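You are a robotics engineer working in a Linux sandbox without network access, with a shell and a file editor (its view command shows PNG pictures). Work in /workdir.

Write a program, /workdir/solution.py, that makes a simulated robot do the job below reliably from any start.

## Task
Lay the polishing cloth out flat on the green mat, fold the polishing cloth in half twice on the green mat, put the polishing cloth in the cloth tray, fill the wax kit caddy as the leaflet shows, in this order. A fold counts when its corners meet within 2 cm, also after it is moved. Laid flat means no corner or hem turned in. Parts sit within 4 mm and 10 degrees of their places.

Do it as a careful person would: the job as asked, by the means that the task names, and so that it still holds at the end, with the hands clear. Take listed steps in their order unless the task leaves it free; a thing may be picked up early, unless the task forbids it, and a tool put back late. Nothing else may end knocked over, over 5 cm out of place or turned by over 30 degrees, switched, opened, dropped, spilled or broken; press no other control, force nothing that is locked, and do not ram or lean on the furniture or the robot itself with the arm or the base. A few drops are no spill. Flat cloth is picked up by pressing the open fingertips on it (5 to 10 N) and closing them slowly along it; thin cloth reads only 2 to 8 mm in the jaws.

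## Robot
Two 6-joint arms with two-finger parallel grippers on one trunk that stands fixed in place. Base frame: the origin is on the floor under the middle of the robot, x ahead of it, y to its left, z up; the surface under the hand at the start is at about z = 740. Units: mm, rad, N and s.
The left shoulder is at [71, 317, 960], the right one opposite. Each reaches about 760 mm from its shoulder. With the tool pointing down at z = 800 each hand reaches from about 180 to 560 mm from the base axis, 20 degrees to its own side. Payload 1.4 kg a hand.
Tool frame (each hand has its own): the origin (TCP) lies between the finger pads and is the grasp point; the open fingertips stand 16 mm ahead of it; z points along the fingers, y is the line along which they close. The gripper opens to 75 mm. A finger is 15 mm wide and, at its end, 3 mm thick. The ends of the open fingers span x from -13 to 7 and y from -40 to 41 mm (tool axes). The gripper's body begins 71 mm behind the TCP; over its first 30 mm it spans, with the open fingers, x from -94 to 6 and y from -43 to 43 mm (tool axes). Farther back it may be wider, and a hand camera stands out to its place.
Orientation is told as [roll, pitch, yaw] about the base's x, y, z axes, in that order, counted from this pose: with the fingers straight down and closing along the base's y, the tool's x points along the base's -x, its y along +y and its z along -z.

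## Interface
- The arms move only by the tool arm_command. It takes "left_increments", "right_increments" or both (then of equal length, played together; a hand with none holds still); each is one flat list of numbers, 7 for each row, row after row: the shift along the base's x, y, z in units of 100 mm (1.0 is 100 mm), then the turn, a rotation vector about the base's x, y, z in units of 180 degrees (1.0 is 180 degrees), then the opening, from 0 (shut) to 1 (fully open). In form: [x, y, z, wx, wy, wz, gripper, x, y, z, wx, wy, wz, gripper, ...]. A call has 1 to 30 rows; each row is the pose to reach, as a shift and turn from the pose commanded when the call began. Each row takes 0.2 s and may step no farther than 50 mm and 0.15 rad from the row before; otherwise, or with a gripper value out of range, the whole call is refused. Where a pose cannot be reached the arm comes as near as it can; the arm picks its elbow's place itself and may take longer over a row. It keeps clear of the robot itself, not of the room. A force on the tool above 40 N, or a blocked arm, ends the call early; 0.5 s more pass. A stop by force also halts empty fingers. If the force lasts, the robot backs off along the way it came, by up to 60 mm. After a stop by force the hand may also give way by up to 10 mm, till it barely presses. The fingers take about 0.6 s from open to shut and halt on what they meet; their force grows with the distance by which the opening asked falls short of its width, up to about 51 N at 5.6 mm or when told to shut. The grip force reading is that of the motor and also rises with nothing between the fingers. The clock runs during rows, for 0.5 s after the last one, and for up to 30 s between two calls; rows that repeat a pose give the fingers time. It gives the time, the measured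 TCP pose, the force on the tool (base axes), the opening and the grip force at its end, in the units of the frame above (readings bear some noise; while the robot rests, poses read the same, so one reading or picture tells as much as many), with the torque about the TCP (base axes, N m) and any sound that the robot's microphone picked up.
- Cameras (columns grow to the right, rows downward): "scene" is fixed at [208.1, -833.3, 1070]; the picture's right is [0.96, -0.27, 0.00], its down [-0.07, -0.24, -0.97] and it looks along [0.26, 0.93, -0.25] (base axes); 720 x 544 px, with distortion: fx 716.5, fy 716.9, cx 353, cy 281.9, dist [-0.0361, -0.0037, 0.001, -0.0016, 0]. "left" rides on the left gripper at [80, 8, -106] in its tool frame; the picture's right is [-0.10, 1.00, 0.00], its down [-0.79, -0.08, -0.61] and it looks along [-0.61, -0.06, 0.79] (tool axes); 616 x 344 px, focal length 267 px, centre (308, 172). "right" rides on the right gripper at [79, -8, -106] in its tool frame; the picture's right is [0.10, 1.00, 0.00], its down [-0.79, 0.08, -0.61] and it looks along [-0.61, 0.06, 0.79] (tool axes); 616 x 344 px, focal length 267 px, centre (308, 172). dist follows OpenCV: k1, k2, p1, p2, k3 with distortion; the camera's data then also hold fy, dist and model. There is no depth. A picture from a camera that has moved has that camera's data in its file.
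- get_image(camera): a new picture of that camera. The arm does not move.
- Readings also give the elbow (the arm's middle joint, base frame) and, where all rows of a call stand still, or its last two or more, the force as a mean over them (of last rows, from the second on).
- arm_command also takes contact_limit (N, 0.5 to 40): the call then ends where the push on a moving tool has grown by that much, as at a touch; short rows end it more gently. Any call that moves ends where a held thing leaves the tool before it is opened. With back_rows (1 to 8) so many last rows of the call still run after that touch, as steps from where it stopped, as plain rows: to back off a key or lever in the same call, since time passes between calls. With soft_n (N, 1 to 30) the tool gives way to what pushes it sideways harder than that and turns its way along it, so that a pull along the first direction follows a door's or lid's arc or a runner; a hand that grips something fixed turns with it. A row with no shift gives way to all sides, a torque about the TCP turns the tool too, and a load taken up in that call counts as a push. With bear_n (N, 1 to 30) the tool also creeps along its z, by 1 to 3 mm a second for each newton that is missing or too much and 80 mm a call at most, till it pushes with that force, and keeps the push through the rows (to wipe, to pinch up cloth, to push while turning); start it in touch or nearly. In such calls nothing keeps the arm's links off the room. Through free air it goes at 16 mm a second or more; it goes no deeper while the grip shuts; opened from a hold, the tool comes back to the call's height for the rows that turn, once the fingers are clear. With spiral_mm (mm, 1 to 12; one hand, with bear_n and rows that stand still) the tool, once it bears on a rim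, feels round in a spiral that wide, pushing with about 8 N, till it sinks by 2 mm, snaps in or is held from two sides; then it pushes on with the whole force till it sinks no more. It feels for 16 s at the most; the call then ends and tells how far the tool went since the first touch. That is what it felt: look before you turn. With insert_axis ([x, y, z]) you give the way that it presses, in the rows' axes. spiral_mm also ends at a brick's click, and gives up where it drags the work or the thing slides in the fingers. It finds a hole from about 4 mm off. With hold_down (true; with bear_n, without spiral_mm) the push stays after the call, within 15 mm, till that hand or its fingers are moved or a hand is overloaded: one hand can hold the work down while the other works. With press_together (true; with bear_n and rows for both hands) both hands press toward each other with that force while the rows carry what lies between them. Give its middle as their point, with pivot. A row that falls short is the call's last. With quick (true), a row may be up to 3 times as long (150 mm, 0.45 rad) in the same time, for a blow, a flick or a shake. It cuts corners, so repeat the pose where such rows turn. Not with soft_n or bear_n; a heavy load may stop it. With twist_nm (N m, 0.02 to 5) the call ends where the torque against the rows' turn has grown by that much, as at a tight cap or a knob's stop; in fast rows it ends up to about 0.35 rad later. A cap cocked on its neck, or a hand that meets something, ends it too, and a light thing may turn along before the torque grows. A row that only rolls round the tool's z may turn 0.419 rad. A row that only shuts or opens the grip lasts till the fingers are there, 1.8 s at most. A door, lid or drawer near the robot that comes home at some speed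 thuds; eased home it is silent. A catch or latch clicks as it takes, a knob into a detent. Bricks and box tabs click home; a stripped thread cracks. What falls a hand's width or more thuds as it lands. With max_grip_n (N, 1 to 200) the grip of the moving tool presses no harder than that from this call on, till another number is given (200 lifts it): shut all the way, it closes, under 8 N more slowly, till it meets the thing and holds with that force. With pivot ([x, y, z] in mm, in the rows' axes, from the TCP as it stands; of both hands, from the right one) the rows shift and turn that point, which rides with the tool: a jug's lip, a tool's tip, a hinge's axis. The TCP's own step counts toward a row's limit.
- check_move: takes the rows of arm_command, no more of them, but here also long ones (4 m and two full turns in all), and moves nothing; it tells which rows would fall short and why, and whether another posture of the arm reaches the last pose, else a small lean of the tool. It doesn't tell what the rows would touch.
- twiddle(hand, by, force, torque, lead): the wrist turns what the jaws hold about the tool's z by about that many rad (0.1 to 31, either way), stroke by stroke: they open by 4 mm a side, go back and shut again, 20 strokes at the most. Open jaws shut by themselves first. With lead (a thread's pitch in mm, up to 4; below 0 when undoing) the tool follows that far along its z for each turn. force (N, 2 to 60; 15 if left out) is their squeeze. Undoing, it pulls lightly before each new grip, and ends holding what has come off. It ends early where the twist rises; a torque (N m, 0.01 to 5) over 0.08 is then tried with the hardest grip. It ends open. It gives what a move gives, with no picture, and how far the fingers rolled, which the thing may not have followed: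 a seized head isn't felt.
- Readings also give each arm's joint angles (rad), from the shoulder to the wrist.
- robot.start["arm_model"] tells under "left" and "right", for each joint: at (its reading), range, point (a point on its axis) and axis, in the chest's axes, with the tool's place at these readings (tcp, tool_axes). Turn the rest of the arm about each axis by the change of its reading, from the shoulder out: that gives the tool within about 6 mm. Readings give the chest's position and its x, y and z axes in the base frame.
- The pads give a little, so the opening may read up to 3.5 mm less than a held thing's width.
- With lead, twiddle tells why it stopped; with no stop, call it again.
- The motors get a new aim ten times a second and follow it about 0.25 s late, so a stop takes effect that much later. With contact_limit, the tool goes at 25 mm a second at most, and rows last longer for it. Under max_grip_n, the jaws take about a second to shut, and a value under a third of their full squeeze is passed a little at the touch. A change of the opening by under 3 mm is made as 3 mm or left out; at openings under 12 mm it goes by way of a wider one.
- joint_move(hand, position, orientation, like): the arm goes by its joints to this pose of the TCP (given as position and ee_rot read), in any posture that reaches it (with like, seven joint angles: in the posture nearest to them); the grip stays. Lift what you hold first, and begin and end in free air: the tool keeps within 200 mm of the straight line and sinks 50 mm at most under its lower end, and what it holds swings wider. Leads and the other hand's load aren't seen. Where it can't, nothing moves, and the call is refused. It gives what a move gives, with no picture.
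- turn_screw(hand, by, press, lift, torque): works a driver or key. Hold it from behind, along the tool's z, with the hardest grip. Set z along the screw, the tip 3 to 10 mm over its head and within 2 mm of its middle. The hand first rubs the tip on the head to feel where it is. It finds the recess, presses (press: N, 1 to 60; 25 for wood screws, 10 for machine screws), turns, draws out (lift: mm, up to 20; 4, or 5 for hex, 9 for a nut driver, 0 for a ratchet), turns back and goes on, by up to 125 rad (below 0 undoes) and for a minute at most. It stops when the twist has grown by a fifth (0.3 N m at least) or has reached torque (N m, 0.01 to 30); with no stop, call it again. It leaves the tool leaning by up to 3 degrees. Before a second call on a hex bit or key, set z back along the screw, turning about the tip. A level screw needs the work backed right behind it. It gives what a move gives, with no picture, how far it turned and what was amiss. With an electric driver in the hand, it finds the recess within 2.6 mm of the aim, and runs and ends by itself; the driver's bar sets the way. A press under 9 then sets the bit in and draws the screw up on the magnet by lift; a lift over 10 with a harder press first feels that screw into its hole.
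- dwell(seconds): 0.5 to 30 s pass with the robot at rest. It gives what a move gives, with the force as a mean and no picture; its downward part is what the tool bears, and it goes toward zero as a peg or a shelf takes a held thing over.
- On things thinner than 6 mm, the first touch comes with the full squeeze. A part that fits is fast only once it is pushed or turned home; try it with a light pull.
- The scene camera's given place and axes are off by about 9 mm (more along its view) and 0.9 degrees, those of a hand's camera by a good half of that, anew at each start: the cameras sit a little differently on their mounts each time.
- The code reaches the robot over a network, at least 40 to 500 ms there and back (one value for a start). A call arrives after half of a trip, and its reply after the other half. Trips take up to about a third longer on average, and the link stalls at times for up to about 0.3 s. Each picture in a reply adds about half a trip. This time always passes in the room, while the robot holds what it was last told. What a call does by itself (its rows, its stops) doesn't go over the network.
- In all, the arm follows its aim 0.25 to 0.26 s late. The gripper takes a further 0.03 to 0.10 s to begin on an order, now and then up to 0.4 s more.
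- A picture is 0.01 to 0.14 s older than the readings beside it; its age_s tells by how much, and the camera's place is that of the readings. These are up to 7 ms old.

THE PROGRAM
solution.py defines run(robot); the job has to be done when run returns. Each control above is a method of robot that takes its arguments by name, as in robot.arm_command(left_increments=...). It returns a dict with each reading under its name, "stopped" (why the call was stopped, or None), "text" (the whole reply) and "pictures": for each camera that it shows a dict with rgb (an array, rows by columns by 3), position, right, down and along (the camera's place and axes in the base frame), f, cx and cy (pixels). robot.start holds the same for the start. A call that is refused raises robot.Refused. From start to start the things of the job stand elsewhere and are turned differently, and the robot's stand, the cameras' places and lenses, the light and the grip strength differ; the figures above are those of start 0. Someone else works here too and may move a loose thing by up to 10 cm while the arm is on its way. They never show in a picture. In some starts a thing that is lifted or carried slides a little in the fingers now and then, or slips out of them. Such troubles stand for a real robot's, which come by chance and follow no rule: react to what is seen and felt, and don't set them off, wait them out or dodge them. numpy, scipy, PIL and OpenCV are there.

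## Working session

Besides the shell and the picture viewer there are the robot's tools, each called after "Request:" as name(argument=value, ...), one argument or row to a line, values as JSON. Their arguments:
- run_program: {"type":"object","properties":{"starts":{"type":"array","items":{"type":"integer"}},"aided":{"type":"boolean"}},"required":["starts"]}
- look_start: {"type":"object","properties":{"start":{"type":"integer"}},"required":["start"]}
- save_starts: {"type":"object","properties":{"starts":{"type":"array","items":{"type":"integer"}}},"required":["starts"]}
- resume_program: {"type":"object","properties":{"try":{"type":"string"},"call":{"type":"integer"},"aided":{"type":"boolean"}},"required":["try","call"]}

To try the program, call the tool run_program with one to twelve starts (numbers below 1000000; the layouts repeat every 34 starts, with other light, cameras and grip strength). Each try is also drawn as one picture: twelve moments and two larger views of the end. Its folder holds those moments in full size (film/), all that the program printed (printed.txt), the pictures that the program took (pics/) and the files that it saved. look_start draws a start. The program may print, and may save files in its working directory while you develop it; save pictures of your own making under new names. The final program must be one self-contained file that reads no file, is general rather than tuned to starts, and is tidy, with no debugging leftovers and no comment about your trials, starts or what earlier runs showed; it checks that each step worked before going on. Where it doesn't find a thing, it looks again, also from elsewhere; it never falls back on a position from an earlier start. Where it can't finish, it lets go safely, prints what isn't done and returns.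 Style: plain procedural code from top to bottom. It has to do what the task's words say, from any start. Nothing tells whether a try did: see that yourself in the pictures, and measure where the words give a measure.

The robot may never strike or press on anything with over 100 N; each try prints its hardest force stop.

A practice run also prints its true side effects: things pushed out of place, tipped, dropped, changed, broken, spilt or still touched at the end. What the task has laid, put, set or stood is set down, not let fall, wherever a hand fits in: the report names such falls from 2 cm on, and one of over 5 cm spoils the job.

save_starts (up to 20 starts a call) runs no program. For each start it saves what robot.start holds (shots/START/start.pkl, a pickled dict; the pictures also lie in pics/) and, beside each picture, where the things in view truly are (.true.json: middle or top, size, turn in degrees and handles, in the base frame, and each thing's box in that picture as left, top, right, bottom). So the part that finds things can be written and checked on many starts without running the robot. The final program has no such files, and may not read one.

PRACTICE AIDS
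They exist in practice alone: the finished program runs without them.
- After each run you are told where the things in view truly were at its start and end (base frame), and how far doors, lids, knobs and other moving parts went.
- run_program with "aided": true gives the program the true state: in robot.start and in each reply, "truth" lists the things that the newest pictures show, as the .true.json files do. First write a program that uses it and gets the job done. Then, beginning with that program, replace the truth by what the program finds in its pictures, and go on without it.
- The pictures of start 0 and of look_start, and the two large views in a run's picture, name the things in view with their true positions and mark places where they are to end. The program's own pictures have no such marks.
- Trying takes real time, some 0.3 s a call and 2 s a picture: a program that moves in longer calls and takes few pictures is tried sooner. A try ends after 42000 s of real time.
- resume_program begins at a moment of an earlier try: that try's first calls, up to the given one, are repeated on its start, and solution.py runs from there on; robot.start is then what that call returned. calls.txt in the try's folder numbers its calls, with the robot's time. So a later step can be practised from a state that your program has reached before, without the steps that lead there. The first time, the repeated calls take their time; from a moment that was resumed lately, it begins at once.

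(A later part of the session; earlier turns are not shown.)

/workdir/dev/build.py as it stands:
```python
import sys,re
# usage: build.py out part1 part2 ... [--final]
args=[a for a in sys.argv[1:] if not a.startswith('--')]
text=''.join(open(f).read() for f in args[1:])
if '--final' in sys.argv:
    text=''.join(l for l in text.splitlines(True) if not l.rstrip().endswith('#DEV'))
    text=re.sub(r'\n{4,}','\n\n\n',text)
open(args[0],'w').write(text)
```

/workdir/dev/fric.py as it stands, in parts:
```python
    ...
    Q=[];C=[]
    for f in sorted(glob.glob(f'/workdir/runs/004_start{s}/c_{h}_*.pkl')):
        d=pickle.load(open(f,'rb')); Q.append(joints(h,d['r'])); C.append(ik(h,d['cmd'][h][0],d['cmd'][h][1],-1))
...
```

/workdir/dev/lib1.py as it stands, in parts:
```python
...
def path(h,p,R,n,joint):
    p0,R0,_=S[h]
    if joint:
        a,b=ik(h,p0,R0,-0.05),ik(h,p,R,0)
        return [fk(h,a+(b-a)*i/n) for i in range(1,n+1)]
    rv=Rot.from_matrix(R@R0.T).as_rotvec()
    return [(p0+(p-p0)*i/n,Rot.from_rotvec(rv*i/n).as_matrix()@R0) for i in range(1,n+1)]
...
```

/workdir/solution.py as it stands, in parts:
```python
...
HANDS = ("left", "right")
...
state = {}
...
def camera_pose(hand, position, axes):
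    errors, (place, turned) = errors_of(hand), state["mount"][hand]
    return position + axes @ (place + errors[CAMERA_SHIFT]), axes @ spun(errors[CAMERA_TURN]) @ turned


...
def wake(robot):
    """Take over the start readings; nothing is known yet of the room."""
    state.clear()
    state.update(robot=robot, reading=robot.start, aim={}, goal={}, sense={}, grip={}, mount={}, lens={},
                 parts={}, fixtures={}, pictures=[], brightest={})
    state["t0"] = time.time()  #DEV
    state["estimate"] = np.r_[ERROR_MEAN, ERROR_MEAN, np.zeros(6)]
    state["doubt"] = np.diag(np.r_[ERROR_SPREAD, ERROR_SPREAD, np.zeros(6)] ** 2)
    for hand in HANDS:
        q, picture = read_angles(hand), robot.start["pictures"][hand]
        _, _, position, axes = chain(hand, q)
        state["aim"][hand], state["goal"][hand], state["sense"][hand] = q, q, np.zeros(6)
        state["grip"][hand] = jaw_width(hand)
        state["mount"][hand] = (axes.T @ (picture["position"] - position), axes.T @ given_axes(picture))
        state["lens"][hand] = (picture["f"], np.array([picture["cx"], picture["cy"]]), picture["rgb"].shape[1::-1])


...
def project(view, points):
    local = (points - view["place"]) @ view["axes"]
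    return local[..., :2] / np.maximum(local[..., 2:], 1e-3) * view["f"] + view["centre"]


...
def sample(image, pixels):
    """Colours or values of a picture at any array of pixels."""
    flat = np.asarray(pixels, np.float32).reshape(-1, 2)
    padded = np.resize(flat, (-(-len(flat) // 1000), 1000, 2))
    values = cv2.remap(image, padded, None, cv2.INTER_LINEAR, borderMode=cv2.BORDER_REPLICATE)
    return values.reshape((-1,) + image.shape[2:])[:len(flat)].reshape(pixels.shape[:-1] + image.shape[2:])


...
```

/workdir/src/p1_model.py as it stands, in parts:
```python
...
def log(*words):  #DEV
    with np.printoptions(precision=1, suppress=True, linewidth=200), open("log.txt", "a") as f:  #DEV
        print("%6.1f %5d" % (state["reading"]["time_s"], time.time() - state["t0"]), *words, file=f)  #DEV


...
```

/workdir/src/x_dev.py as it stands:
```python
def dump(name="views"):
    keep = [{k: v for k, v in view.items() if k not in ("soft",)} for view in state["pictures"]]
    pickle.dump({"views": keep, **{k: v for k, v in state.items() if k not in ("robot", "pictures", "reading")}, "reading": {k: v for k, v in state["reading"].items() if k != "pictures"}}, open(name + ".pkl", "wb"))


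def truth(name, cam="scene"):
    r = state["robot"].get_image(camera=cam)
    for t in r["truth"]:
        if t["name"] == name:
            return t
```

Request:
run_program(
  starts=[1,22,2,7],
  aided=true,
)

```text
start 1: the program ran to its end; ended at 61 s after 29 calls; force stops 0; side effects: none; picture: runs/005_start1/film.png
truly, at the start (base frame, mm): polishing cloth middle [450.0, -166.0, 762.0], its own corners [[504.0, -107.0, 744.0], [541.0, -196.0, 750.0], [363.0, -160.0, 744.0], [467.0, -101.0, 745.0]], 25% lying open; green mat top [490.0, -200.0, 743.0], turned -90.0 degrees; tray top [490.0, -555.0, 744.0], turned -90.0 degrees; wax kit caddy middle [592.0, 177.0, 755.0], turned -96.0 degrees; polish bottle middle [457.0, 300.0, 797.0], turned -69.0 degrees; glass rinse bottle middle [369.0, 351.0, 795.0], turned 49.0 degrees; tire gel bottle middle [722.0, 157.0, 790.0], turned -87.0 degrees; detailing brush middle [722.0, 75.0, 806.0], turned -99.0 degrees; car wax tin middle [411.0, 77.0, 763.0], turned -35.0 degrees; buffing pad middle [435.0, 218.0, 767.0], turned 82.0 degrees; waxing pad middle [362.0, 187.0, 767.0], turned -89.0 degrees; cloth tray middle [490.0, -555.0, 754.0], turned -90.0 degrees
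truly, at the end (base frame, mm): polishing cloth middle [450.0, -166.0, 762.0], its own corners [[504.0, -107.0, 744.0], [541.0, -196.0, 750.0], [363.0, -160.0, 744.0], [467.0, -101.0, 745.0]], 25% lying open; green mat top [490.0, -200.0, 743.0], turned -90.0 degrees; tray top [490.0, -555.0, 744.0], turned -90.0 degrees; wax kit caddy middle [592.0, 177.0, 755.0], turned -96.0 degrees; polish bottle middle [457.0, 300.0, 797.0], turned -69.0 degrees; glass rinse bottle middle [369.0, 351.0, 795.0], turned 49.0 degrees; tire gel bottle middle [722.0, 157.0, 790.0], turned -87.0 degrees; detailing brush middle [722.0, 75.0, 806.0], turned -99.0 degrees; car wax tin middle [411.0, 77.0, 763.0], turned -35.0 degrees; buffing pad middle [435.0, 218.0, 767.0], turned 82.0 degrees; waxing pad middle [362.0, 187.0, 767.0], turned -89.0 degrees; cloth tray middle [490.0, -555.0, 754.0], turned -90.0 degrees

start 22: the program ran to its end; ended at 53 s after 32 calls; force stops 0; side effects: none; picture: runs/005_start22/film.png
truly, at the start (base frame, mm): polishing cloth middle [421.0, 269.0, 761.0], its own corners [[453.0, 328.0, 744.0], [526.0, 259.0, 755.0], [322.0, 226.0, 744.0], [386.0, 346.0, 744.0]], 25% lying open; green mat top [440.0, 250.0, 743.0], turned -90.0 degrees; tray top [440.0, -105.0, 744.0], turned -90.0 degrees; wax kit caddy middle [523.0, 600.0, 755.0], turned -84.0 degrees; polish bottle middle [328.0, 576.0, 797.0], turned 75.0 degrees; glass rinse bottle middle [366.0, 686.0, 795.0], turned -177.0 degrees; tire gel bottle middle [395.0, 537.0, 790.0], turned 39.0 degrees; detailing brush middle [674.0, 400.0, 806.0], turned -107.0 degrees; car wax tin middle [450.0, 796.0, 763.0], turned -177.0 degrees; buffing pad middle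 [294.0, 656.0, 767.0], turned -65.0 degrees; waxing pad middle [328.0, 779.0, 767.0], turned 32.0 degrees; cloth tray middle [440.0, -105.0, 754.0], turned -90.0 degrees
truly, at the end (base frame, mm): polishing cloth middle [421.0, 269.0, 761.0], its own corners [[453.0, 328.0, 744.0], [526.0, 259.0, 755.0], [322.0, 226.0, 744.0], [386.0, 346.0, 744.0]], 25% lying open; tray top [440.0, -105.0, 744.0], turned -90.0 degrees; wax kit caddy middle [523.0, 600.0, 755.0], turned -84.0 degrees; polish bottle middle [328.0, 576.0, 797.0], turned 75.0 degrees; glass rinse bottle middle [366.0, 686.0, 795.0], turned -177.0 degrees; tire gel bottle middle [395.0, 537.0, 790.0], turned 39.0 degrees; detailing brush middle [674.0, 400.0, 806.0], turned -107.0 degrees; car wax tin middle [450.0, 796.0, 763.0], turned -177.0 degrees; buffing pad middle [294.0, 656.0, 767.0], turned -65.0 degrees; waxing pad middle [328.0, 779.0, 767.0], turned 32.0 degrees

start 2: the program crashed; ended at 43 s after 27 calls; force stops 0; side effects: none; picture: runs/005_start2/film.png
truly, at the start (base frame, mm): polishing cloth middle [360.0, 182.0, 764.0], its own corners [[393.0, 230.0, 744.0], [458.0, 163.0, 760.0], [283.0, 141.0, 744.0], [343.0, 256.0, 744.0]], 27% lying open; green mat top [340.0, 150.0, 743.0], turned -90.0 degrees; tray top [340.0, -205.0, 744.0], turned -90.0 degrees; wax kit caddy middle [515.0, 562.0, 755.0], turned -155.0 degrees; polish bottle middle [380.0, 406.0, 797.0], turned 110.0 degrees; glass rinse bottle middle [315.0, 476.0, 795.0], turned -69.0 degrees; tire gel bottle middle [331.0, 599.0, 790.0], turned -42.0 degrees; detailing brush middle [576.0, 393.0, 806.0], turned -101.0 degrees; car wax tin middle [240.0, 410.0, 763.0], turned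 -86.0 degrees; buffing pad middle [251.0, 607.0, 767.0], turned 155.0 degrees; waxing pad middle [205.0, 516.0, 767.0], turned -77.0 degrees; cloth tray middle [340.0, -205.0, 754.0], turned -90.0 degrees; leaflet middle [665.0, 89.0, 873.0], turned -93.0 degrees
truly, at the end (base frame, mm): polishing cloth middle [360.0, 182.0, 764.0], its own corners [[393.0, 230.0, 744.0], [458.0, 163.0, 760.0], [283.0, 141.0, 744.0], [343.0, 256.0, 744.0]], 27% lying open; green mat top [340.0, 150.0, 743.0], turned -90.0 degrees; tray top [340.0, -205.0, 744.0], turned -90.0 degrees; wax kit caddy middle [515.0, 562.0, 755.0], turned -155.0 degrees; polish bottle middle [380.0, 406.0, 797.0], turned 110.0 degrees; glass rinse bottle middle [315.0, 476.0, 795.0], turned -69.0 degrees; tire gel bottle middle [331.0, 599.0, 790.0], turned -42.0 degrees; detailing brush middle [576.0, 393.0, 806.0], turned -101.0 degrees; car wax tin middle [240.0, 410.0, 763.0], turned -86.0 degrees; buffing pad middle [251.0, 607.0, 767.0], turned 155.0 degrees; waxing pad middle [205.0, 516.0, 767.0], turned -77.0 degrees; cloth tray middle [340.0, -205.0, 754.0], turned -90.0 degrees; leaflet middle [665.0, 89.0, 873.0], turned -93.0 degrees
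Traceback (most recent call last):
  File "solution.py", line 818, in run
    calibrate()
    ~~~~~~~~~^^
  File "solution.py", line 799, in calibrate
    raise GiveUp("the %s camera could not be calibrated on the mat" % hand)
<run_path>.GiveUp: the right camera could not be calibrated on the mat

start 7: the program ran to its end; ended at 42 s after 32 calls; force stops 0; side effects: none; picture: runs/005_start7/film.png
truly, at the start (base frame, mm): polishing cloth middle [418.0, 170.0, 760.0], its own corners [[464.0, 241.0, 744.0], [524.0, 157.0, 772.0], [326.0, 135.0, 744.0], [382.0, 237.0, 744.0]], 24% lying open; green mat top [440.0, 150.0, 743.0], turned -90.0 degrees; tray top [440.0, -205.0, 744.0], turned -90.0 degrees; wax kit caddy middle [528.0, 525.0, 755.0], turned -98.0 degrees; polish bottle middle [676.0, 562.0, 797.0], turned 71.0 degrees; glass rinse bottle middle [393.0, 539.0, 795.0], turned -167.0 degrees; tire gel bottle middle [262.0, 670.0, 790.0], turned 96.0 degrees; detailing brush middle [689.0, 409.0, 806.0], turned -112.0 degrees; car wax tin middle [319.0, 425.0, 763.0], turned 47.0 degrees; buffing pad middle [323.0, 620.0, 767.0], turned 86.0 degrees; waxing pad middle [313.0, 508.0, 767.0], turned -93.0 degrees; cloth tray middle [440.0, -205.0, 754.0], turned -90.0 degrees
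truly, at the end (base frame, mm): polishing cloth middle [418.0, 170.0, 760.0], its own corners [[464.0, 241.0, 744.0], [524.0, 157.0, 772.0], [326.0, 135.0, 744.0], [382.0, 237.0, 744.0]], 24% lying open; green mat top [440.0, 150.0, 743.0], turned -90.0 degrees; tray top [440.0, -205.0, 744.0], turned -90.0 degrees; wax kit caddy middle [528.0, 525.0, 755.0], turned -98.0 degrees; polish bottle middle [676.0, 562.0, 797.0], turned 71.0 degrees; glass rinse bottle middle [393.0, 539.0, 795.0], turned -167.0 degrees; tire gel bottle middle [262.0, 670.0, 790.0], turned 96.0 degrees; detailing brush middle [689.0, 409.0, 806.0], turned -112.0 degrees; car wax tin middle [319.0, 425.0, 763.0], turned 47.0 degrees; buffing pad middle [323.0, 620.0, 767.0], turned 86.0 degrees; waxing pad middle [313.0, 508.0, 767.0], turned -93.0 degrees
```

```bash
cd /workdir
for d in runs/005_*; do echo $d; grep -E "mat|tips" $d/log.txt | cut -c1-170; done; grep rows runs/005_start1/log.txt | cut -c1-150
```

```text
runs/005_start1
   0.0     3 mat [ 476. -200.] 3.0 share 0.62
   5.5    15     mat points 315 of 326 rms 0.15 surprise 2.3 shift [-35.2 -18.7   3.1] turn [ 4.7 -3.7  1.9]
   8.4    23     mat points 357 of 374 rms 0.30 surprise 2.1 shift [ 3.4 -4.4 -1.2] turn [ 0.  -0.8  0.1]
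  14.4    37     mat points 251 of 269 rms 0.11 surprise 2.0 shift [ 3.1 12.3 -0.2] turn [ 0.1 -0.2 -0. ]
  14.4    37   fingertips right [235.2 143.4 375.  156.1] miss [ 2.  -2.   1.6 -0.8]
  17.8    45     mat points 381 of 399 rms 0.22 surprise 1.5 shift [-1.   0.4  0.7] turn [ 0.2 -0.1  0.1]
  22.3    57     mat points 328 of 392 rms 0.11 surprise 1.1 shift [0.5 0.3 8.8] turn [ 0.2 -0.2  1.6]
  28.5    72     mat points 251 of 278 rms 0.10 surprise 3.2 shift [13.6 11.   1.2] turn [-0.3 -0.6 -0.2]
  35.3    87     mat points 251 of 264 rms 0.12 surprise 1.2 shift [-1.   0.5 -0.1] turn [-0.2  0.   0.1]
  35.3    87   fingertips left [238.6 159.9 378.2 146.4] miss [-0.2 -2.6 -2.2 -4.1]
  38.0    94     mat points 314 of 359 rms 0.14 surprise 1.8 shift [-1.5  0.   1. ] turn [ 0.   0.  -0.1]
  38.0    94 mat [ 501.8 -197. ] 0.4626118984693809
  38.0    97 truth {'name': 'green mat', 'top': [490.0, -200.0, 743.0], 'size': [420.0, 360.0], 'yaw': -90.0}
  45.3   112     mat points 285 of 295 rms 0.12 surprise 1.4 shift [ 1.2 -0.8 -0.3] turn [ 0.1 -0.   0.2]
  49.6   120     mat points 410 of 417 rms 0.10 surprise 0.6 shift [0.  0.3 0.3] turn [-0.1  0.  -0.1]
  55.7   132     mat points 392 of 399 rms 0.13 surprise 1.2 shift [-0.7  0.1  0.5] turn [0.1 0.2 0.1]
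  57.8   137     mat points 350 of 357 rms 0.20 surprise 1.2 shift [-0.6 -0.3  0.8] turn [-0.  0. -0.]
runs/005_start2
   0.0     2 mat [348. 168.] -3.0 share 0.68
   6.7    17     mat points 173 of 181 rms 0.11 surprise 2.0 shift [11.8 30.  11.1] turn [ 1.2  1.6 -2.8]
   9.9    26     mat points 254 of 262 rms 0.11 surprise 1.9 shift [ 1.2  8.4 -1.2] turn [ 0.   0.  -0.1]
  14.2    37     mat points 248 of 255 rms 0.14 surprise 1.3 shift [-0.8 -2.1  0.4] turn [ 0.4  0.1 -0.1]
  14.2    37   fingertips left [244.4 155.9 384.7 143.4] miss [ 3.7 -2.3  1.6 -2.6]
  17.0    44     mat points 202 of 237 rms 0.13 surprise 1.1 shift [ 0.1  0.4 -0. ] turn [-0.1  0.2 -0. ]
  21.3    54     mat points 207 of 220 rms 0.16 surprise 1.7 shift [ -2.4 -15.7   0.3] turn [-1.8  1.   1.6]
  23.1    60     mat points 266 of 276 rms 0.29 surprise 1.6 shift [1.  1.2 2.1] turn [ 0.4 -0.1  0. ]
  25.0    65     mat points 233 of 236 rms 0.26 surprise 0.7 shift [-0.3 -0.6 -0.5] turn [-0.1 -0.   0.1]
  27.1    71     mat points 200 of 213 rms 0.25 surprise 0.6 shift [ 0.8  0.2 -0. ] turn [ 0. -0. -0.]
  33.0    86     mat points 270 of 286 rms 0.32 surprise 2.1 shift [ 1.9  2.6 -2.1] turn [0.  0.3 0.1]
  33.0    86   fingertips right [213.2 121.1 391.9 151.4] miss [-30.  -17.4   2.    0.4]
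  38.6    99     mat points 211 of 219 rms 0.21 surprise 0.6 shift [-0.1 -0.4  0.4] turn [ 0. -0. -0.]
  38.6    99   fingertips right [213.2 121.1 391.9 151.4] miss [-30.2 -17.7   2.    0.2]
  40.7   104     mat points 199 of 217 rms 0.13 surprise 2.1 shift [ 0.  -1.3 -0.2] turn [-0.3 -0.2 -0.1]
  40.7   104   fingertips right [213.2 121.1 391.9 151.4] miss [-30.5 -17.3   0.6   0.5]
  42.6   109     mat points 267 of 279 rms 0.26 surprise 0.8 shift [ 0.5 -0.4 -0.2] turn [-0.   0.  -0.1]
  42.6   109   fingertips right [213.2 121.1 391.9 151.4] miss [-30.7 -16.9   0.8   1. ]
runs/005_start22
   0.0     2 mat [420. 232.] 0.0 share 0.61
   6.1    16     mat points 231 of 235 rms 0.11 surprise 1.2 shift [-19.9 -11.6   3.2] turn [-0.2 -1.9  1.5]
   9.3    24     mat points 246 of 249 rms 0.15 surprise 2.3 shift [ 4.8 -8.4 -2.6] turn [-0.5 -0.3 -0. ]
  12.9    33     mat points 227 of 243 rms 0.14 surprise 1.6 shift [ 2.8  1.3 -1.5] turn [0.8 0.3 0. ]
  16.4    42     mat points 278 of 284 rms 0.17 surprise 0.5 shift [-0.   0.  -0.2] turn [ 0.  -0.1 -0. ]
  19.9    51     mat points 359 of 366 rms 0.13 surprise 0.6 shift [-0.5  1.5  0.1] turn [-0.1 -0.2 -0.1]
  19.9    51   fingertips left [225.2 141.6 377.5 127.9] miss [-1.3  1.8  1.6  0.8]
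  24.5    62     mat points 339 of 352 rms 0.23 surprise 2.1 shift [-14.7   7.    2.9] turn [ 2.7 -1.2 -1.6]
  30.2    76     mat points 240 of 249 rms 0.22 surprise 1.6 shift [ 4.7 -2.2 -3.4] turn [0.2 0.2 0.7]
  34.6    87     mat points 206 of 229 rms 0.12 surprise 2.4 shift [-1.4 -1.4 -1.8] turn [-0.3 -0.2  0.3]
  34.6    87   fingertips right [232.3 142.6 381.8 155.6] miss [-1.8  1.3  3.7  2.2]
  35.7    91     mat points 207 of 227 rms 0.12 surprise 1.7 shift [-0.8 -0.7 -0.4] turn [-0.1 -0.1  0.2]
  35.7    91 mat [449.2 250. ] -0.2808616211226887
  35.7    93 truth {'name': 'green mat', 'top': [440.0, 250.0, 743.0], 'size': [420.0, 360.0], 'yaw': -90.0}
  36.9    96     mat points 330 of 337 rms 0.12 surprise 0.6 shift [-0.2  0.3  0.1] turn [ 0.  -0.1  0.1]
  41.0   105     mat points 411 of 423 rms 0.16 surprise 1.3 shift [ 0.6 -0.4 -0.1] turn [-0.1 -0.1 -0.1]
  46.7   117     mat points 305 of 314 rms 0.13 surprise 2.2 shift [1.9 0.1 0.4] turn [ 0.   0.1 -0.4]
  48.4   122     mat points 382 of 391 rms 0.17 surprise 2.5 shift [ 1.1 -0.3 -0.5] turn [ 0.  -0.1 -0.3]
runs/005_start7
   0.0     2 mat [428. 160.] 0.0 share 0.55
   1.9     6 mat [420. 160.] 3.0 share 0.66
   8.4    22     mat points 307 of 314 rms 0.10 surprise 2.2 shift [-31.7  -8.6  16.1] turn [ 1.1 -0.7  1.4]
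  10.1    26     mat points 326 of 336 rms 0.10 surprise 2.8 shift [2.1 8.  2. ] turn [-0.5 -0.9 -0.6]
  15.1    38     mat points 250 of 264 rms 0.12 surprise 1.0 shift [2.5 0.1 3.5] turn [-0.1 -0.4  0.1]
  15.1    38   fingertips left [234.6 143.4 372.9 131.6] miss [ 0.2 -1.7 -5.  -1.2]
  17.7    45     mat points 345 of 397 rms 0.10 surprise 1.1 shift [-1.2 -0.7 -0. ] turn [-0.2  0.1 -0.1]
  20.9    53     mat points 223 of 239 rms 0.13 surprise 1.6 shift [ 8.7 12.  -3.9] turn [-0.4 -0.5 -2.8]
  23.4    59     mat points 170 of 186 rms 0.12 surprise 1.7 shift [-2.2 -0.8  1.2] turn [0.5 0.1 0.3]
  25.3    64     mat points 218 of 228 rms 0.14 surprise 1.5 shift [ 0.7 -0.7  0.6] turn [-0.4  0.1  0.1]
  25.3    64   fingertips right [227.9 129.6 387.9 146.4] miss [-6.4 -4.4  3.9 -1. ]
  27.2    70     mat points 214 of 236 rms 0.13 surprise 1.1 shift [ 0.3 -0.5  0.2] turn [-0.2  0.   0.1]
  27.2    70 mat [442.5 151.9] -0.020485800941438818
  27.2    72 truth {'name': 'green mat', 'top': [440.0, 150.0, 743.0], 'size': [420.0, 360.0], 'yaw': -90.0}
  30.0    78     mat points 212 of 234 rms 0.11 surprise 0.5 shift [ 0.2 -0.   0.4] turn [-0.  -0.   0.1]
  32.7    85     mat points 416 of 424 rms 0.11 surprise 1.2 shift [-0.2  0.2  0.9] turn [-0.1  0.1  0. ]
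  36.5    94     mat points 253 of 264 rms 0.11 surprise 1.5 shift [ 0.5 -0.5  0. ] turn [-0.1 -0.1 -0.1]
  38.1    99     mat points 202 of 214 rms 0.15 surprise 1.2 shift [ 0.3  0.1 -0. ] turn [-0.3  0.1 -0.1]
   5.5    13   right 17 rows to [ 318.9 -229.7 1080.8] off [ 0.6  1.9 -1.6] F [1.0, 2.1, 3.2] w 75.1  
   8.4    21   right 7 rows to [ 471.8 -375.  1040.1] off [-0.6 -0.1  0.9] F [-6.2, 1.1, -3.9] w 75.1  
  14.4    35   right 22 rows to [ 435.8 -134.9  964.5] off [-2.  -1.4  0.6] F [-3.0, -1.5, 1.3] w 75.1  
  17.8    43   right 9 rows to [ 302.5 -363.4  998.6] off [ 2.9 -0.3 -0.1] F [4.6, -1.1, 1.9] w 75.1  
  22.3    54   left 15 rows to [ 308.4 -100.3 1053.1] off [0.6 1.4 0.2] F [-3.5, 3.9, -2.9] w 75.1  
  28.5    69   left 23 rows to [409.1   9.9 968.7] off [-0.2  1.2 -3.2] F [3.7, -5.1, 1.3] w 75.1  
  35.3    84   left 25 rows to [ 408.1 -125.4  950.3] off [-1.6 -1.1  3.7] F [-2.1, 2.3, -0.6] w 75.1  
  38.0    92   left 6 rows to [270.2  32.6 965. ] off [ 1.6  1.  -0.5] F [0.6, -3.6, 3.7] w 75.1  
  45.3   109   left 25 rows to [ 341.6  -52.8 1030.7] off [0.9 1.  0.5] F [-2.0, 7.7, -3.1] w 0.0  
  49.6   119   left 14 rows to [ 385.2   47.9 1010.5] off [-1.7 -0.1 -3.3] F [3.2, -4.6, 2.4] w 0.0  
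  54.2   128   left 15 rows to [ 243.4  469.5 1057.4] off [-0.5 -0.5 -2.3] F [1.7, 1.3, 1.2] w 0.0  
  55.7   131   right 3 rows to [ 331.6 -249.1 1019.2] off [-0.4  0.2 -0.6] F [-5.2, -0.8, -4.0] w 0.0  
  57.8   136   right 3 rows to [ 280.9 -351.1 1028.4] off [ 4.   0.2 -0.3] F [4.4, -1.1, 3.3] w 0.0  
  60.7   141   right 7 rows to [ 247.1 -477.1 1062.8] off [-0.8 -0.2 -1.9] F [-0.1, 1.2, -3.3] w 0.0  
```

```bash
cd /workdir && cat > dev/load.py <<'E'
import sys,os,pickle,glob,time; sys.path.insert(0,'/workdir'); os.chdir('/tmp')
import solution as S
from solution import *
np.set_printoptions(precision=1,suppress=True,linewidth=200)
def load(path):
    d=pickle.load(open(path if path.startswith('/') else '/workdir/runs/'+path+'/views.pkl','rb'))
    state.clear(); state.update(d); state['pictures']=d['views']; state['t0']=time.time()
    for v in d['views']: v['soft']=cv2.GaussianBlur(v['rgb'].astype(np.float32),(0,0),0.8)+4
    return d['views']
def show(ims,cols,name='m',scale=1):
    ims=[np.ascontiguousarray(i if i.ndim==3 else np.dstack([i]*3)).astype(np.uint8) for i in ims]
    H=max(i.shape[0] for i in ims); W=max(i.shape[1] for i in ims)
    ims=[np.pad(i,((0,H-i.shape[0]),(0,W-i.shape[1]),(0,0))) for i in ims]
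    ims+=[ims[0]*0]*(-len(ims)%cols)
    im=np.vstack([np.hstack(ims[k:k+cols]) for k in range(0,len(ims),cols)])
    if scale!=1: im=cv2.resize(im,None,fx=scale,fy=scale,interpolation=cv2.INTER_AREA if scale<1 else cv2.INTER_CUBIC)
    cv2.imwrite(f'/workdir/view/{name}.png',im[:,:,::-1])
def label(im,text):
    im=np.ascontiguousarray(im.astype(np.uint8)); cv2.putText(im,str(text),(3,14),0,0.5,(0,0,0),3); cv2.putText(im,str(text),(3,14),0,0.5,(255,255,0),1); return im
E
cat > dev/t2.py <<'E'
from load import *
for run in ('005_start1','005_start22','005_start7'):
    V=load(run)
    for h in HANDS:
        im=cv2.GaussianBlur(state['brightest'][h].astype(np.float32),(0,0),0.6)
        place,axes=camera_pose(h,np.zeros(3),np.eye(3)); f,c,_=state['lens'][h]; v=dict(place=place,axes=axes,f=f,centre=c)
        for side in (-1,1):
            out=[];inn=[]
            for z in (14,10,5,0,-5,-10,-20,-30):
                t=np.arange(0,25,0.1); P=np.c_[0*t+5.5,side*(37.5+t),0*t+z]; p=sample(im,project(v,P)); d=np.convolve(np.diff(p),np.ones(5),'same'); out.append(t[d.argmax()])
                t=np.arange(3,-60,-0.1); P=np.c_[t,side*37.5+0*t,0*t+z]; p=sample(im,project(v,P)); d=np.convolve(np.diff(p),np.ones(5),'same'); inn.append(t[d.argmax()])
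            print(run,h,side,np.array(out),np.array(inn))
E
cd dev && python3 t2.py
```

```text
005_start1 left -1 [ 3.4  3.7  4.7  5.7  6.5  7.7 11.6 16. ] [ -8.8 -11.8 -13.8 -19.8 -22.2 -24.  -32.3 -39.6]
005_start1 left 1 [ 3.1  3.6  4.6  5.4  6.5  7.4 11.5 15.6] [ -6.1 -32.2 -17.6 -19.3 -23.6 -25.7 -59.6 -44.8]
005_start1 right -1 [ 3.1  3.8  4.6  5.3  6.1  7.4 11.4 15.8] [-11.1 -11.8 -13.6 -20.2 -20.2 -23.3 -31.7 -37.3]
005_start1 right 1 [ 3.2  4.   4.6  6.1  6.9  7.8 12.1 16.3] [-59.6 -54.6 -48.4 -42.7 -21.  -22.2 -29.2 -38.1]
005_start22 left -1 [ 3.6  4.6  5.3  6.3  7.3  8.4 12.9 17.1] [ -5.4 -12.  -12.9 -17.9 -21.9 -24.3 -30.3 -39.7]
005_start22 left 1 [ 3.2  3.7  4.9  5.6  6.4  7.6 11.6 15.9] [ -5.9  -8.8 -16.3 -19.2 -22.2 -24.7 -30.6 -36.6]
005_start22 right -1 [ 3.   3.6  4.3  5.3  6.2  7.3 11.2 15.6] [-15.1 -19.  -18.1 -34.9 -31.9 -27.6 -32.4 -37.4]
005_start22 right 1 [ 3.3  4.5  4.8  6.   6.6  7.6 11.6 15.9] [ -6.9  -8.8 -15.  -19.  -22.4 -25.6 -32.2 -40.3]
005_start7 left -1 [ 2.6  3.4  4.4  5.2  6.5  7.2 11.4 15.6] [ -8.5 -11.1 -15.  -20.7 -24.  -28.6 -32.5 -41.1]
005_start7 left 1 [24.6  3.5  4.2  5.   6.   6.9 11.2 15.5] [-10.4 -13.9 -18.8 -19.6 -24.8 -27.5 -33.2 -37.5]
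005_start7 right -1 [ 2.8  3.6  4.4  5.5  6.4  7.2 11.2 15.4] [-12.2 -35.4 -31.2 -26.4 -22.6 -26.7 -34.  -38.2]
005_start7 right 1 [ 3.5  4.   4.7  6.   6.8  7.5 11.6 15.8] [ -7.9  -9.5 -15.3 -18.8 -22.3 -25.5 -31.8 -40.3]
```

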